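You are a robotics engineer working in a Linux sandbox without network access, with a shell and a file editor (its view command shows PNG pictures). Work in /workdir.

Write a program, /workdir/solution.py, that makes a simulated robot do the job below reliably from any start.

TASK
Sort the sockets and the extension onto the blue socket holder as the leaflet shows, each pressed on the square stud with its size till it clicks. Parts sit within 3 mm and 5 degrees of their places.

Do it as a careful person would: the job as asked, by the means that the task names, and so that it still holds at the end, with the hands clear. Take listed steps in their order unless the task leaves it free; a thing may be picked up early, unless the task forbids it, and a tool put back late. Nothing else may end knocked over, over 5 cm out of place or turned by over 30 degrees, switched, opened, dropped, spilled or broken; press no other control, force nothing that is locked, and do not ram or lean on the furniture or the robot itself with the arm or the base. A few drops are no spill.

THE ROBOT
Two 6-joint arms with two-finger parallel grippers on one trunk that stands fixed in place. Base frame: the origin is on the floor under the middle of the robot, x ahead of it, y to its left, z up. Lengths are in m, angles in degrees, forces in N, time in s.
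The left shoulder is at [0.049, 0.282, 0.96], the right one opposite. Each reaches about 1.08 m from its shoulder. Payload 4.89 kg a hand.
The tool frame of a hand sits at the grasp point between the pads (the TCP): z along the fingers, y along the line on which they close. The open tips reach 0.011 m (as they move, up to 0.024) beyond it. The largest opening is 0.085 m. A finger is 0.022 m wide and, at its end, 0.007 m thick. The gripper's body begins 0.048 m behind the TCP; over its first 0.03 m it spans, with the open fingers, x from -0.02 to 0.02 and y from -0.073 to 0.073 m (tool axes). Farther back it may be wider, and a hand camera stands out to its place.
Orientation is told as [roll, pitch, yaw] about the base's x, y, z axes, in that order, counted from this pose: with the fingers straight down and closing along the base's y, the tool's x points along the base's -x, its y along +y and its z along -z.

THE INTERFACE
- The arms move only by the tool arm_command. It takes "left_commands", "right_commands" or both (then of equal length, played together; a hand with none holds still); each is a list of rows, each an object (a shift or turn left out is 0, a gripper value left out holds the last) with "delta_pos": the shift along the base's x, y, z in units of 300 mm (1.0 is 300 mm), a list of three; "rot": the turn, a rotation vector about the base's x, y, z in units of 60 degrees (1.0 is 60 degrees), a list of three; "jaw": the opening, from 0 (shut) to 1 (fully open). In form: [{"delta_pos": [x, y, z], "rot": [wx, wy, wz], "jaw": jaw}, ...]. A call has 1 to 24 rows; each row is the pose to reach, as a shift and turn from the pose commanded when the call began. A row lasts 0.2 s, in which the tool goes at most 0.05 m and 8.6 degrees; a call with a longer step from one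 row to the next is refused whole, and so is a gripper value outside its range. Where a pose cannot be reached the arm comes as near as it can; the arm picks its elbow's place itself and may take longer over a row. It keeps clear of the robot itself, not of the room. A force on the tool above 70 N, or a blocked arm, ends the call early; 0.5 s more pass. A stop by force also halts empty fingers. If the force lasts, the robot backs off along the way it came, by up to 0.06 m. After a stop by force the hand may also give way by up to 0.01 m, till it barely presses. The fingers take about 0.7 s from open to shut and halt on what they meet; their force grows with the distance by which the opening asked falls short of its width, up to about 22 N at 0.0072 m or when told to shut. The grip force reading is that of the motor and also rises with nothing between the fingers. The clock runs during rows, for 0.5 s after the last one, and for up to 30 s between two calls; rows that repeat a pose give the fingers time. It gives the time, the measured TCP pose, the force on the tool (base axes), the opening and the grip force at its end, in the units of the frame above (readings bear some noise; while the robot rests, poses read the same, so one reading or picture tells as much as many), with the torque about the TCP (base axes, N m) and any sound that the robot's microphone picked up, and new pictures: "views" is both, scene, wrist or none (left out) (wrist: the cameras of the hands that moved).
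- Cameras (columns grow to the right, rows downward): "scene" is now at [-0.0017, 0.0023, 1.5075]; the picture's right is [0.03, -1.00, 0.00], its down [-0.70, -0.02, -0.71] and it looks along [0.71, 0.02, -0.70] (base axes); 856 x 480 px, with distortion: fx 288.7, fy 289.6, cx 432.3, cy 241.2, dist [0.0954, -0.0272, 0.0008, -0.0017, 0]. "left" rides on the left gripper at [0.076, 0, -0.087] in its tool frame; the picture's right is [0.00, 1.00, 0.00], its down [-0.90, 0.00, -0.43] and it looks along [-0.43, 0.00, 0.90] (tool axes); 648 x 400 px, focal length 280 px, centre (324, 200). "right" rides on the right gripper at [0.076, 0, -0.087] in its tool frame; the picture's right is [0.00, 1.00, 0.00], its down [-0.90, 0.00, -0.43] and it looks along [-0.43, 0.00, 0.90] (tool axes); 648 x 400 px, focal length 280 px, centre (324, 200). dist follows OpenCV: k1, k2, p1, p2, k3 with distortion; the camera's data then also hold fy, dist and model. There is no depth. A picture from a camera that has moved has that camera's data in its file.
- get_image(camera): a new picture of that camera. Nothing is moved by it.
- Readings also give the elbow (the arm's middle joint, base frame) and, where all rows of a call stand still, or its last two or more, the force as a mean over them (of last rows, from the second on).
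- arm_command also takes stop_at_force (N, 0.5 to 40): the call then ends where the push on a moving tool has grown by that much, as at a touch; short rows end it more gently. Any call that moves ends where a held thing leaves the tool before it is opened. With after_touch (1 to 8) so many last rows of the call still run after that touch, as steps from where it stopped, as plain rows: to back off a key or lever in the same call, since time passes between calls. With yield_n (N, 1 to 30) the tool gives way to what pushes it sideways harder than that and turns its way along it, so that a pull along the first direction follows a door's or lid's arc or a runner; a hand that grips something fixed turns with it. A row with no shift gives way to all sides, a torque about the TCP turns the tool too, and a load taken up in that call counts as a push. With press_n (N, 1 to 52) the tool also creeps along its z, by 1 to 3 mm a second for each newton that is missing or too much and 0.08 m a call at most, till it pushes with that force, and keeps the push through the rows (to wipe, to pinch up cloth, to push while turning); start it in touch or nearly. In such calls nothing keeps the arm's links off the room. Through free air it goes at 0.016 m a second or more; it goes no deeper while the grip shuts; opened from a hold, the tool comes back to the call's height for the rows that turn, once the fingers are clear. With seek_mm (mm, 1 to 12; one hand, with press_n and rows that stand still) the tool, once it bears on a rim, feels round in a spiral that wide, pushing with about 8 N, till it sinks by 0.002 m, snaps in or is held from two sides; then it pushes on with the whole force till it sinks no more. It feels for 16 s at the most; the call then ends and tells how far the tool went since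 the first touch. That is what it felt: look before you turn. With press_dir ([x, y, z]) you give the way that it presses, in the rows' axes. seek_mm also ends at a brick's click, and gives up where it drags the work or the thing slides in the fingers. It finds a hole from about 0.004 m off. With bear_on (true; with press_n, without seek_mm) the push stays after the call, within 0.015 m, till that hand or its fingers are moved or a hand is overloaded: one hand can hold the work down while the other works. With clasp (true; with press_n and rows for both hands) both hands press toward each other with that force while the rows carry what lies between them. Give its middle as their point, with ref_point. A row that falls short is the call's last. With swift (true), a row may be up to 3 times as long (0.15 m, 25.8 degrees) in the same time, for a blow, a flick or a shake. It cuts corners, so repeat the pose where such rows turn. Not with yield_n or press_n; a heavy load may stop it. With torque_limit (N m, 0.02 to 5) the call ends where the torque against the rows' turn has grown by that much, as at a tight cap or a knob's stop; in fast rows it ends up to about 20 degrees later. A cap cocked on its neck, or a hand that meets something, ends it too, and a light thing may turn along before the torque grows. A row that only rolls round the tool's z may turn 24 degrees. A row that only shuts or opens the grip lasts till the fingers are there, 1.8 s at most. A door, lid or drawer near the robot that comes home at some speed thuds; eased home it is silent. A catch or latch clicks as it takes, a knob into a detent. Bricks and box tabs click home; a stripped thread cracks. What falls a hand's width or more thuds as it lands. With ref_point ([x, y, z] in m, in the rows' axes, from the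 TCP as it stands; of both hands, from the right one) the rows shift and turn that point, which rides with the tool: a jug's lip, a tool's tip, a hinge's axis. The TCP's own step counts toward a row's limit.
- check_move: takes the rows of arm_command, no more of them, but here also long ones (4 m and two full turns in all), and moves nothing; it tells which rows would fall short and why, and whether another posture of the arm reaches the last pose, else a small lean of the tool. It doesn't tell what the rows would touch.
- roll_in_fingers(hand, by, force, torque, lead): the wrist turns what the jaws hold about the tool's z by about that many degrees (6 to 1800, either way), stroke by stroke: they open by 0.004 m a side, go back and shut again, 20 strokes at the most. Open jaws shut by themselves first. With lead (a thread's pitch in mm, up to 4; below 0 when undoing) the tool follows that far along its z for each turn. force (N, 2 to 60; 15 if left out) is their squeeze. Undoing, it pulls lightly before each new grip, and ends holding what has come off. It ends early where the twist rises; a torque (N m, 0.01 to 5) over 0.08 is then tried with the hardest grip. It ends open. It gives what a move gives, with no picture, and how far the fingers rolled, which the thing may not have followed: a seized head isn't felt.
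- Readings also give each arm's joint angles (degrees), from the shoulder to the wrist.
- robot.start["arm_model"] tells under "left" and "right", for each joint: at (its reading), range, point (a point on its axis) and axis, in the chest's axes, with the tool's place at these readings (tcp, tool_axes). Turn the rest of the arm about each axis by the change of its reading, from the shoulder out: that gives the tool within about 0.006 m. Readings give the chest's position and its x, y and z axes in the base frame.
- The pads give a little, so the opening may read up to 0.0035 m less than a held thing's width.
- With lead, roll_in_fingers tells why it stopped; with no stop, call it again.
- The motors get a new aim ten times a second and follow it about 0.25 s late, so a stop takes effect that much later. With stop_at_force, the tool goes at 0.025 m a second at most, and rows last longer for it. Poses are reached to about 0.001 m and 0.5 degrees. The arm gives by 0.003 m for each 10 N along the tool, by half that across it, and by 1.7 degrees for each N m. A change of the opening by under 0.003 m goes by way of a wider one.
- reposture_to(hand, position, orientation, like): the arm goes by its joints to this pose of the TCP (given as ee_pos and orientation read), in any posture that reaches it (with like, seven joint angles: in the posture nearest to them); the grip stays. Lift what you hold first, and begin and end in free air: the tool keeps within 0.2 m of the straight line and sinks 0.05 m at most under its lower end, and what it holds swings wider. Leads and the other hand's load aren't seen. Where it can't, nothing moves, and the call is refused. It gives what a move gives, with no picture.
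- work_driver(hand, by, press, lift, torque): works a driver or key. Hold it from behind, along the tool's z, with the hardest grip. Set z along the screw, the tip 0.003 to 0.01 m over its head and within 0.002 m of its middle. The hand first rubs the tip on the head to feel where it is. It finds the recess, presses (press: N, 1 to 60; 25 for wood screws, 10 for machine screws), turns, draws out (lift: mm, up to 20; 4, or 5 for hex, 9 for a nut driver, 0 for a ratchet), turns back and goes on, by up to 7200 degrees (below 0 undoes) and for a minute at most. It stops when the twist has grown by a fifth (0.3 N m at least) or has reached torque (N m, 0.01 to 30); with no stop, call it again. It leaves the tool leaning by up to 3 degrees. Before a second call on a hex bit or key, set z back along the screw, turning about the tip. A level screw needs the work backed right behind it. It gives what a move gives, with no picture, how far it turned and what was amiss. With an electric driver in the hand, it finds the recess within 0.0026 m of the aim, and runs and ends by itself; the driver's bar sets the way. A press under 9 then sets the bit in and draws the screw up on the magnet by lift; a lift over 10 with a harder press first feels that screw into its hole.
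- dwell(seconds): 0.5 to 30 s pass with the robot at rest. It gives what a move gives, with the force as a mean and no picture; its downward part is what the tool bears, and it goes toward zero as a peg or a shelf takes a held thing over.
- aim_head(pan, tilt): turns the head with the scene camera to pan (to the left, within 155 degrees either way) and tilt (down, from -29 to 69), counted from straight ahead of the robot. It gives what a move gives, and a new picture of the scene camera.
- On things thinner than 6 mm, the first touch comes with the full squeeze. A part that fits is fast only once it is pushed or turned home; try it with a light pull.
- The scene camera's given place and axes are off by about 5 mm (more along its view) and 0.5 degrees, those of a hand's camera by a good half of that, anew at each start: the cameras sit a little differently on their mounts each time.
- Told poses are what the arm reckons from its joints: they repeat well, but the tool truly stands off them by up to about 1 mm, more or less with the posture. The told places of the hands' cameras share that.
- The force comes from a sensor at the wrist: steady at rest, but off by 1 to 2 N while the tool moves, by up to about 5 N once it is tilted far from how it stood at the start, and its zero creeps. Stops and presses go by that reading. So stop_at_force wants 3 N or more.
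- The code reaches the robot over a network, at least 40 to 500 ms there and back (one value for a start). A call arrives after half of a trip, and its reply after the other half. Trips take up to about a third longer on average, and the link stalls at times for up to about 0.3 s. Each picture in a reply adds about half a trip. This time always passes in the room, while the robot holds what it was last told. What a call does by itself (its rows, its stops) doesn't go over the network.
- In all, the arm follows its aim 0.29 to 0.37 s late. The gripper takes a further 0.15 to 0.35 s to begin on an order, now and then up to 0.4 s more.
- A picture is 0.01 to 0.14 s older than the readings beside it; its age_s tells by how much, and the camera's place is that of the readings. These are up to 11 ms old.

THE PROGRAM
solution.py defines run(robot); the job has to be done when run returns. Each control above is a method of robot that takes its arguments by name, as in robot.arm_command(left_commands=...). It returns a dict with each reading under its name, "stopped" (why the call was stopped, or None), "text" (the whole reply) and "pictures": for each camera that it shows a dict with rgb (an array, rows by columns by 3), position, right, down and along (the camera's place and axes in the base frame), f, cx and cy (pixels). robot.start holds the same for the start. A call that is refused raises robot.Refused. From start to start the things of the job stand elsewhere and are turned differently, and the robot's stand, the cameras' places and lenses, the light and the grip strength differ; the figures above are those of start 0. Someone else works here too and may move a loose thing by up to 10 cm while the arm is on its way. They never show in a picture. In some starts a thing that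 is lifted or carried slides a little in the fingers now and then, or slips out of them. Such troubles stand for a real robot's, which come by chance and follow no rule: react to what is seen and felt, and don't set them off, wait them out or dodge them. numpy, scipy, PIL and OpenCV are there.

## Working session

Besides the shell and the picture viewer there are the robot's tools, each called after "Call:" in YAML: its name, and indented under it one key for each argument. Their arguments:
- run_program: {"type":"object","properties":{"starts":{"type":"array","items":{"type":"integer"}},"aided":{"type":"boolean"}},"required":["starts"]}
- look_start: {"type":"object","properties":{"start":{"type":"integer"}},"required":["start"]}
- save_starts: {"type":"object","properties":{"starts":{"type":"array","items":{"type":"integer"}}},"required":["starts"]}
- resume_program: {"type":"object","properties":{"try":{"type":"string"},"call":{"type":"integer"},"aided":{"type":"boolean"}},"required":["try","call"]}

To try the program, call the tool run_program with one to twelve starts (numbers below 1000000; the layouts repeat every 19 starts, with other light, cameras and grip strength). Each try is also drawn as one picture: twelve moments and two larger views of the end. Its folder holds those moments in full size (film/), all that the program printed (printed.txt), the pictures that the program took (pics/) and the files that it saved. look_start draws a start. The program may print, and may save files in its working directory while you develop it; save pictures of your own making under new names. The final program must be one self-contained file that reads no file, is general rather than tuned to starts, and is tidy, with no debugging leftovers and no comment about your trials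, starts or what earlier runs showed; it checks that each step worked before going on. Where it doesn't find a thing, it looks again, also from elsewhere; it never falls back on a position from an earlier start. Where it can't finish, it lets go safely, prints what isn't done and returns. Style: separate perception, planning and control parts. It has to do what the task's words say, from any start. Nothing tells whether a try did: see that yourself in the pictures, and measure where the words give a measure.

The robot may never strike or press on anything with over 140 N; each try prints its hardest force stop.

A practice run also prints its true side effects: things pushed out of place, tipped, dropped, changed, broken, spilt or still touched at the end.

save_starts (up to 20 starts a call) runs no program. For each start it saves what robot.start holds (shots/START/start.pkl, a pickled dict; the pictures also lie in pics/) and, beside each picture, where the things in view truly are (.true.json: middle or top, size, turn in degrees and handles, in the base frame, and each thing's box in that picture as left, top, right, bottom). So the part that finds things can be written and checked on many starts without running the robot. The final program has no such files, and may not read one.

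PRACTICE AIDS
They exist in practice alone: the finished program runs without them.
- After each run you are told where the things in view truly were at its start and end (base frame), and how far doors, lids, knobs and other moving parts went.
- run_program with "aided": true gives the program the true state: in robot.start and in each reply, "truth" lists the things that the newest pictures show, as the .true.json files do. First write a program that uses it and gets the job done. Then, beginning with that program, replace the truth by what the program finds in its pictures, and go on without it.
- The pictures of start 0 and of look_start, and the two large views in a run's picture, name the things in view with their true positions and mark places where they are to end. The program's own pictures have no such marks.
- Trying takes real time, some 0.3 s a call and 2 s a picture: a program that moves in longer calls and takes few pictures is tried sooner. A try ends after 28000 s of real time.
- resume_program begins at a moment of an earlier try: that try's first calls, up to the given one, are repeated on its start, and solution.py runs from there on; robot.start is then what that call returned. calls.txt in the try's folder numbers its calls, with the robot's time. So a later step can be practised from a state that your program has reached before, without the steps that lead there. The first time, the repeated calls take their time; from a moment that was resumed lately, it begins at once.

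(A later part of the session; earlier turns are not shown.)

View /workdir/pics/all.png

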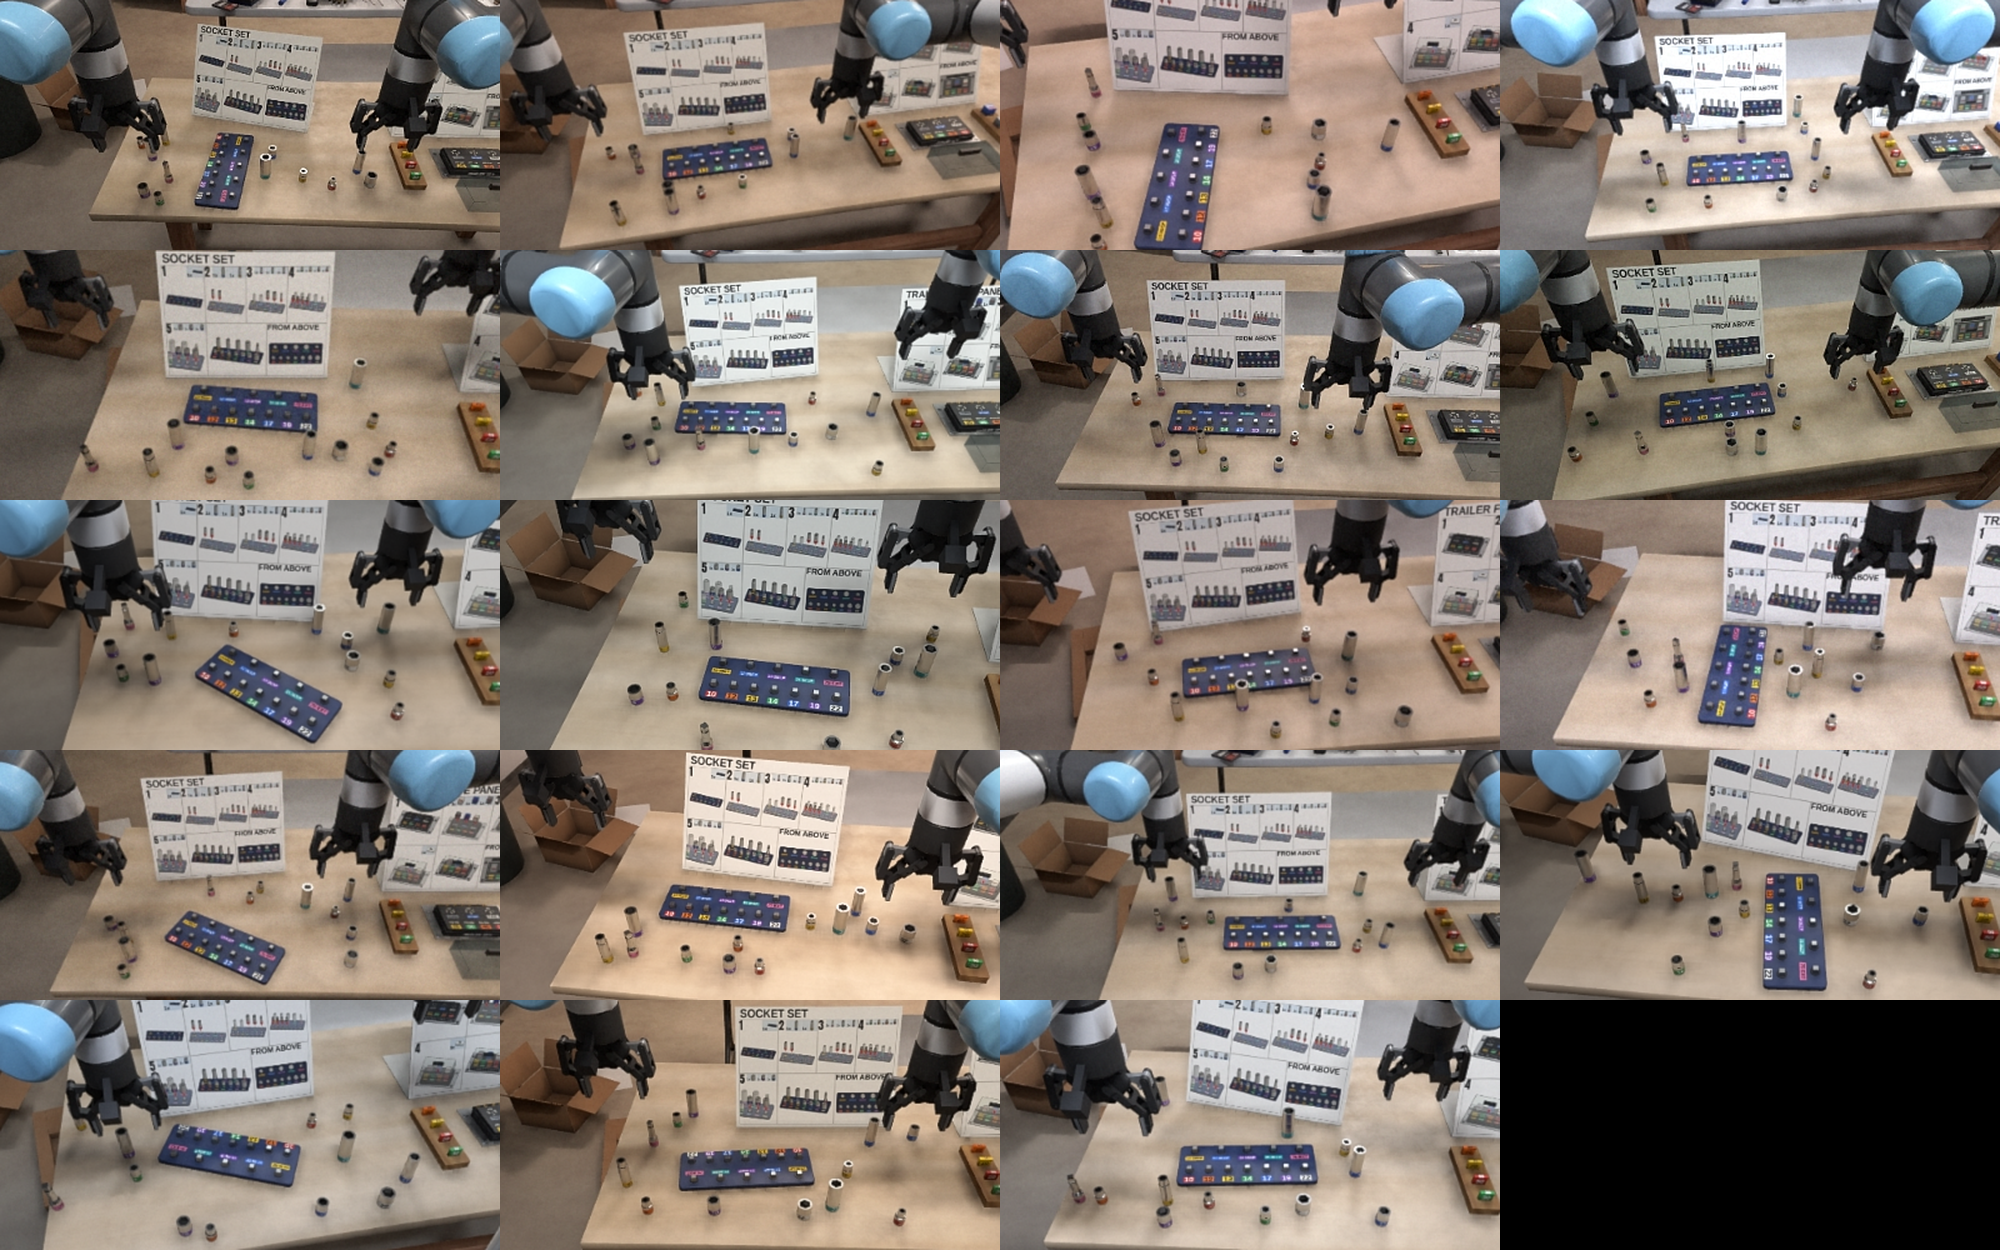

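```bash
cd /workdir; cat > base.py <<'E'
import numpy as np, cv2, pickle
from scipy.spatial.transform import Rotation as Rot
R0=np.diag([-1.,1,-1])
def rpy2R(o): return Rot.from_euler('xyz',o,degrees=True).as_matrix()@R0
class Arm:
    def __init__(s,robot,side):
        s.r=robot; s.side=side; s.last=robot.start
        s.p=np.array(robot.start[side+'_ee_pos']); s.R=rpy2R(robot.start[side+'_orientation'])
    def go(s,p=None,o=None,jaw=None,views=None,step=0.04,**kw):
        p=s.p if p is None else np.array(p,float); R=s.R if o is None else rpy2R(o)
        while True:
            d=p-s.p; w=Rot.from_matrix(R@s.R.T).as_rotvec()
            n=max(1,int(np.ceil(max(np.linalg.norm(d)/step,np.degrees(np.linalg.norm(w))/8))))
            m=min(n,22)
            rows=[]
            for i in range(1,m+1):
                r={'delta_pos':list(d*i/n/0.3),'rot':list(np.degrees(w)*i/n/60)}
                if jaw is not None: r['jaw']=jaw
                rows.append(r)
            a={s.side+'_commands':rows+([rows[-1]]*2 if m==n and not kw else [])}
            if m==n and views: a['views']=views
            s.last=s.r.arm_command(**a,**kw)
            s.p=s.p+d*m/n; s.R=Rot.from_rotvec(w*m/n).as_matrix()@s.R
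            if s.last['stopped']:
                print('STOP',s.last['stopped']); s.sync(); return s.last
            if m==n: return s.last
    def sync(s):
        s.p=np.array(s.last[s.side+'_ee_pos']); s.R=rpy2R(s.last[s.side+'_orientation'])
E
cat base.py > solution.py; cat >> solution.py <<'E'
def run(robot):
    L=Arm(robot,'left'); Rr=Arm(robot,'right')
    Rr.go([0.55,-0.45,1.05])
    def look(p,o):
        r=L.go(p,o,views='wrist'); print(p,o,r['left_ee_pos'],r['left_orientation'],r['left_joint angles'])
    look([0.70,0.06,0.98],[0,-45,0])
    look([0.78,0.14,0.98],[0,-45,0])
    look([0.78,0.05,0.98],[0,-45,0])
    look([0.78,-0.04,0.98],[0,-45,0])
    look([0.76,-0.04,0.90],[0,-45,0])
    look([0.76,0.05,0.90],[0,-45,0])
    look([0.76,0.14,0.90],[0,-45,0])
    look([0.70,0.046,0.92],[0,0,0])
    look([0.68,0.046,0.86],[0,0,0])
    look([0.69,0.12,0.80],[0,0,0])
    look([0.69,-0.03,0.80],[0,0,0])
    look([0.69,0.046,0.9],[0,0,0])
    look([0.50,0.08,0.9],[0,0,0])
    look([0.486,0.122,0.81],[0,0,0])
    look([0.486,0.122,0.86],[0,0,0])
    look([0.496,0.246,0.86],[0,0,0])
    look([0.504,0.378,0.86],[0,0,0])
    print(L.last['text'])
E
```

```text
(no output)
```

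Call:
run_program:
  starts: [4]
  aided: true

```text
start 4: the program ran to its end; ended at 35 s after 18 calls; force stops 0; side effects: none; picture: runs/003_start4/film.png
truly, at the start (base frame, m): socket holder middle [0.694, 0.046, 0.753], turned -92.0 degrees; banded short socket middle [0.577, -0.269, 0.759], turned 177.0 degrees; banded short socket middle [0.486, 0.122, 0.759], turned -179.0 degrees; banded short socket middle [0.659, -0.24, 0.759], turned -100.0 degrees; banded short socket middle [0.477, 0.04, 0.759], turned 126.0 degrees; banded short socket middle [0.528, -0.23, 0.759], turned 170.0 degrees; banded short socket middle [0.538, 0.081, 0.759], turned 65.0 degrees; banded short socket middle [0.567, -0.156, 0.759], turned -19.0 degrees; banded deep socket middle [0.496, 0.246, 0.778], turned 111.0 degrees; banded deep socket middle [0.561, -0.087, 0.778], turned -9.0 degrees; banded deep socket middle [0.574, 0.208, 0.778], turned -12.0 degrees; banded deep socket middle [0.796, -0.215, 0.778], turned -43.0 degrees; banded short extension middle [0.504, 0.378, 0.777], turned -27.0 degrees; maxi fuse middle [0.704, -0.48, 0.765], turned -90.0 degrees; maxi fuse middle [0.658, -0.48, 0.765], turned -90.0 degrees; maxi fuse middle [0.612, -0.48, 0.765], turned -90.0 degrees
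truly, at the end (base frame, m): socket holder middle [0.694, 0.046, 0.753], turned -92.0 degrees; banded short socket middle [0.577, -0.269, 0.759], turned 177.0 degrees; banded short socket middle [0.486, 0.122, 0.759], turned -179.0 degrees; banded short socket middle [0.659, -0.24, 0.759], turned -100.0 degrees; banded short socket middle [0.477, 0.04, 0.759], turned 126.0 degrees; banded short socket middle [0.528, -0.23, 0.759], turned 170.0 degrees; banded short socket middle [0.538, 0.081, 0.759], turned 65.0 degrees; banded short socket middle [0.567, -0.156, 0.759], turned -19.0 degrees; banded deep socket middle [0.496, 0.246, 0.778], turned 111.0 degrees; banded deep socket middle [0.561, -0.087, 0.778], turned -9.0 degrees; banded deep socket middle [0.574, 0.208, 0.778], turned -12.0 degrees; banded deep socket middle [0.796, -0.215, 0.778], turned -43.0 degrees; banded short extension middle [0.504, 0.378, 0.777], turned -27.0 degrees; maxi fuse middle [0.566, -0.48, 0.765], turned -90.0 degrees; maxi fuse middle [0.612, -0.48, 0.765], turned -90.0 degrees; maxi fuse middle [0.658, -0.48, 0.765], turned -90.0 degrees
, -0.04, 0.98] [0, -45, 0] [0.7797, -0.04, 0.9796] [0.0, -45.0, -0.2] [29.1, 42.1, 0.0, 77.0, 160.4, 110.0, 21.3]
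[0.76, -0.04, 0.9] [0, -45, 0] [0.76, -0.0404, 0.8997] [-0.1, -45.1, -0.2] [30.0, 46.5, 0.0, 82.7, 170.2, 110.5, 22.0]
[0.76, 0.05, 0.9] [0, -45, 0] [0.7596, 0.0497, 0.9001] [-0.1, -45.1, -0.2] [23.0, 41.1, 0.0, 93.8, 177.7, 105.8, 16.5]
[0.76, 0.14, 0.9] [0, -45, 0] [0.7596, 0.14, 0.9003] [-0.1, -45.1, -0.2] [14.9, 37.0, 0.0, 102.5, 183.6, 100.3, 10.5]
[0.7, 0.046, 0.92] [0, 0, 0] [0.6997, 0.0461, 0.9203] [-0.1, -0.1, 0.0] [19.9, 37.7, 0.0, 72.3, 110.1, 90.0, 19.9]
[0.68, 0.046, 0.86] [0, 0, 0] [0.6798, 0.0459, 0.8601] [-0.1, -0.1, 0.0] [20.4, 38.9, 0.0, 79.8, 118.9, 90.0, 20.4]
[0.69, 0.12, 0.8] [0, 0, 0] [0.6893, 0.1201, 0.8003] [-0.1, -0.1, 0.0] [14.4, 40.3, 0.0, 87.8, 128.2, 90.0, 14.4]
[0.69, -0.03, 0.8] [0, 0, 0] [0.69, -0.0299, 0.8001] [0.0, -0.1, 0.0] [25.6, 49.3, 0.0, 70.6, 120.0, 90.0, 25.6]
[0.69, 0.046, 0.9] [0, 0, 0] [0.69, 0.0461, 0.8999] [-0.1, -0.1, 0.0] [20.1, 37.6, 0.0, 75.6, 113.4, 90.0, 20.2]
[0.5, 0.08, 0.9] [0, 0, 0] [0.5, 0.0798, 0.8998] [-0.1, -0.2, 0.0] [23.8, 16.3, 0.0, 109.0, 125.5, 90.0, 23.8]
[0.486, 0.122, 0.81] [0, 0, 0] [0.4861, 0.1218, 0.8101] [-0.1, -0.1, 0.0] [20.1, 21.3, 0.0, 119.6, 141.0, 90.0, 20.1]
[0.486, 0.122, 0.86] [0, 0, 0] [0.4856, 0.1216, 0.8598] [-0.1, -0.1, 0.0] [20.1, 15.7, 0.0, 117.3, 133.2, 90.0, 20.1]
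[0.496, 0.246, 0.86] [0, 0, 0] [0.4961, 0.246, 0.8595] [-0.1, -0.1, 0.0] [5.1, 9.8, 0.0, 125.2, 135.2, 89.9, 5.1]
[0.504, 0.378, 0.86] [0, 0, 0] [0.504, 0.3779, 0.8599] [-0.1, -0.1, 0.0] [-12.1, 6.8, 0.0, 128.8, 135.8, 89.9, -12.1]
time: 34.4
left_ee_pos: [0.504, 0.3779, 0.8599]
left_orientation: [-0.1, -0.1, 0.0]
left_wrist_force: [0.2, 0.0, 0.4]
left_mean force: [0.06, 0.51, -0.03]
left_ft_torque: [0.0, 0.03, 0.0]
left_gripper_width: 0.0851
left_grasp_force: 0.0
left_joint angles: [-12.1, 6.8, 0.0, 128.8, 135.8, 89.9, -12.1]
left_elbow: [0.1111, 0.4241, 1.3819]
right_ee_pos: [0.5498, -0.45, 1.0499]
right_orientation: [-0.1, -0.1, 0.0]
right_wrist_force: [-0.3, 0.0, 0.8]
right_mean force: [-0.37, 0.08, 0.59]
right_ft_torque: [0.02, -0.05, 0.01]
right_gripper_width: 0.0851
right_grasp_force: 0.1
right_joint angles: [-19.3, -1.2, 0.0, 104.9, 103.8, 90.0, -19.4]
right_elbow: [0.0539, -0.4101, 1.385]
left joints allow a turn about the tool's z of: [160.0, -180.0]
chest position: [-0.0001, -0.0, 0.96]
chest axes: [[1.0, 0.0, 0.0], [0.0, 1.0, -0.0001], [0.0, 0.0001, 1.0]]
head pan, tilt: [2.4, 49.4]
```

```bash
cd /workdir; ls runs/003_start4 runs/003_start4/pics runs/003_start4/film; cat runs/003_start4/calls.txt | cut -c1-200
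```

```text
runs/003_start4:
calls.txt
film
film.png
pics
printed.txt
solution.py

runs/003_start4/film:
00_0s.png
01_7s.png
02_7s.png
03_12s.png
04_18s.png
05_18s.png
06_23s.png
07_23s.png
08_29s.png
09_34s.png
10_34s.png
11_35s.png

runs/003_start4/pics:
000_left.json
000_left.png
000_right.json
000_right.png
000_scene.json
000_scene.png
002_left.json
002_left.png
003_left.json
003_left.png
005_left.json
005_left.png
006_left.json
006_left.png
007_left.json
007_left.png
009_left.json
009_left.png
010_left.json
010_left.png
011_left.json
011_left.png
013_left.json
013_left.png
014_left.json
014_left.png
015_left.json
015_left.png
017_left.json
017_left.png
018_left.json
018_left.png
019_left.json
019_left.png
021_left.json
021_left.png
022_left.json
022_left.png
023_left.json
023_left.png
1 2.1 s arm_command
2 4.8 s arm_command
3 6.6 s arm_command
4 8.3 s arm_command
5 10.1 s arm_command
6 11.9 s arm_command
7 13.7 s arm_command
8 15.4 s arm_command
9 17.8 s arm_command
10 19.4 s arm_command
11 21.1 s arm_command
12 23.1 s arm_command
13 25.0 s arm_command
14 27.2 s arm_command
15 28.9 s arm_command
16 30.5 s arm_command
17 32.5 s arm_command
18 34.4 s arm_command
```

View /workdir/runs/003_start4/film.png

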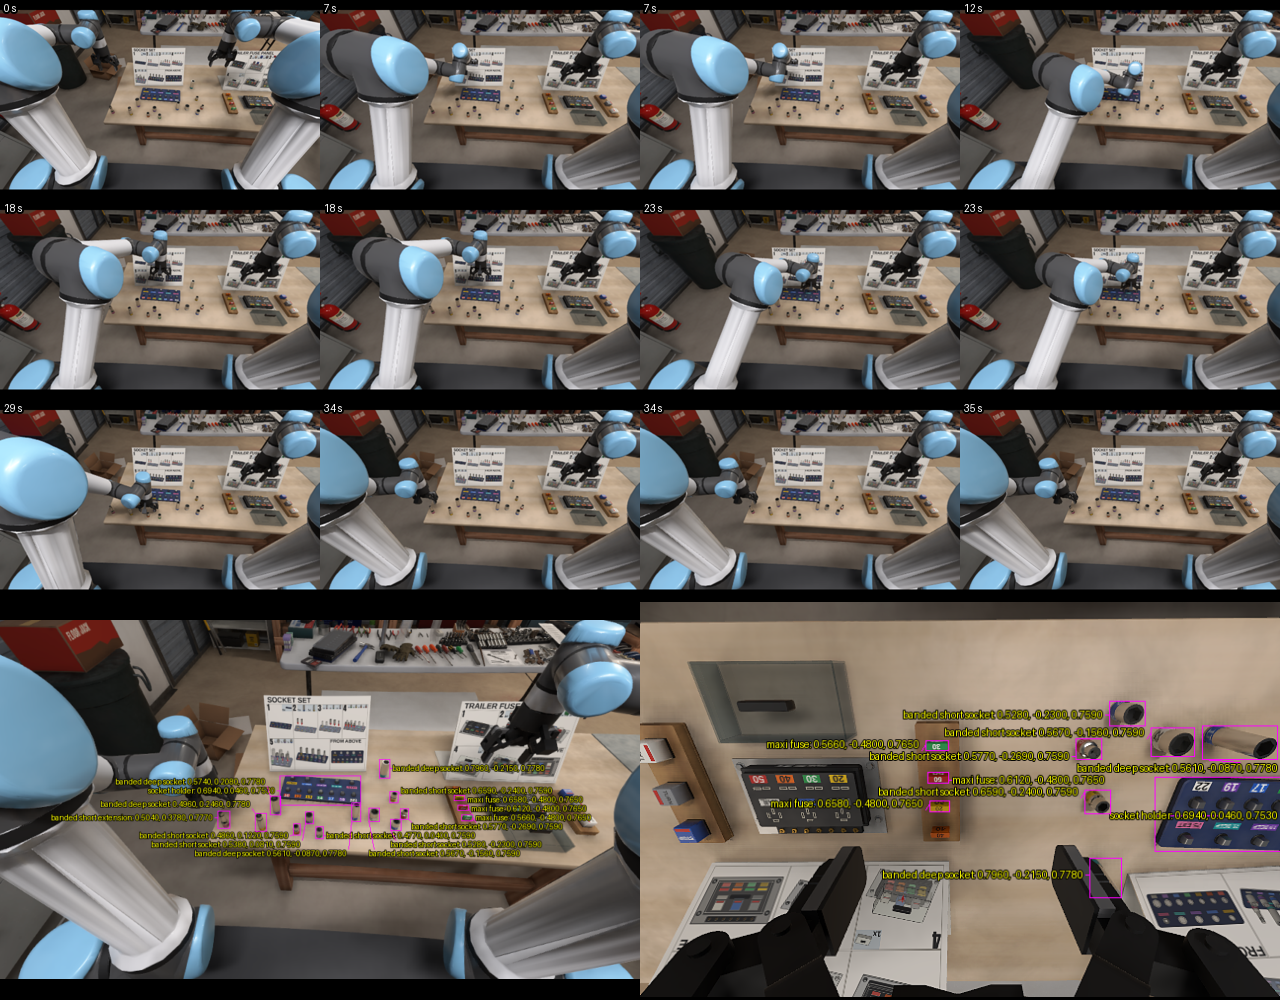

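```bash
cd /workdir; cat > mont.py <<'E'
import sys
from PIL import Image, ImageDraw
def mont(files,out,cols=2,scale=1.5,rot=True,crop=None):
    ims=[]
    for f in files:
        im=Image.open(f).convert('RGB')
        if crop: im=im.crop(crop)
        if rot: im=im.rotate(180)
        im=im.resize((int(im.width*scale),int(im.height*scale)),Image.LANCZOS)
        ImageDraw.Draw(im).text((3,3),f[-22:],fill=(255,255,0))
        ims.append(im)
    w=max(i.width for i in ims);h=max(i.height for i in ims)
    W=Image.new('RGB',(w*cols,h*((len(ims)+cols-1)//cols)))
    for i,im in enumerate(ims): W.paste(im,((i%cols)*w,(i//cols)*h))
    W.save(out)
E
python3 -c "
from mont import *
import glob
F=sorted(glob.glob('runs/003_start4/pics/*_left.png'))[1:]
mont(F[:4],'pics/a.png');mont(F[4:8],'pics/b.png');mont(F[8:12],'pics/c.png');mont(F[12:],'pics/d.png')
"
```

```text
(no output)
```

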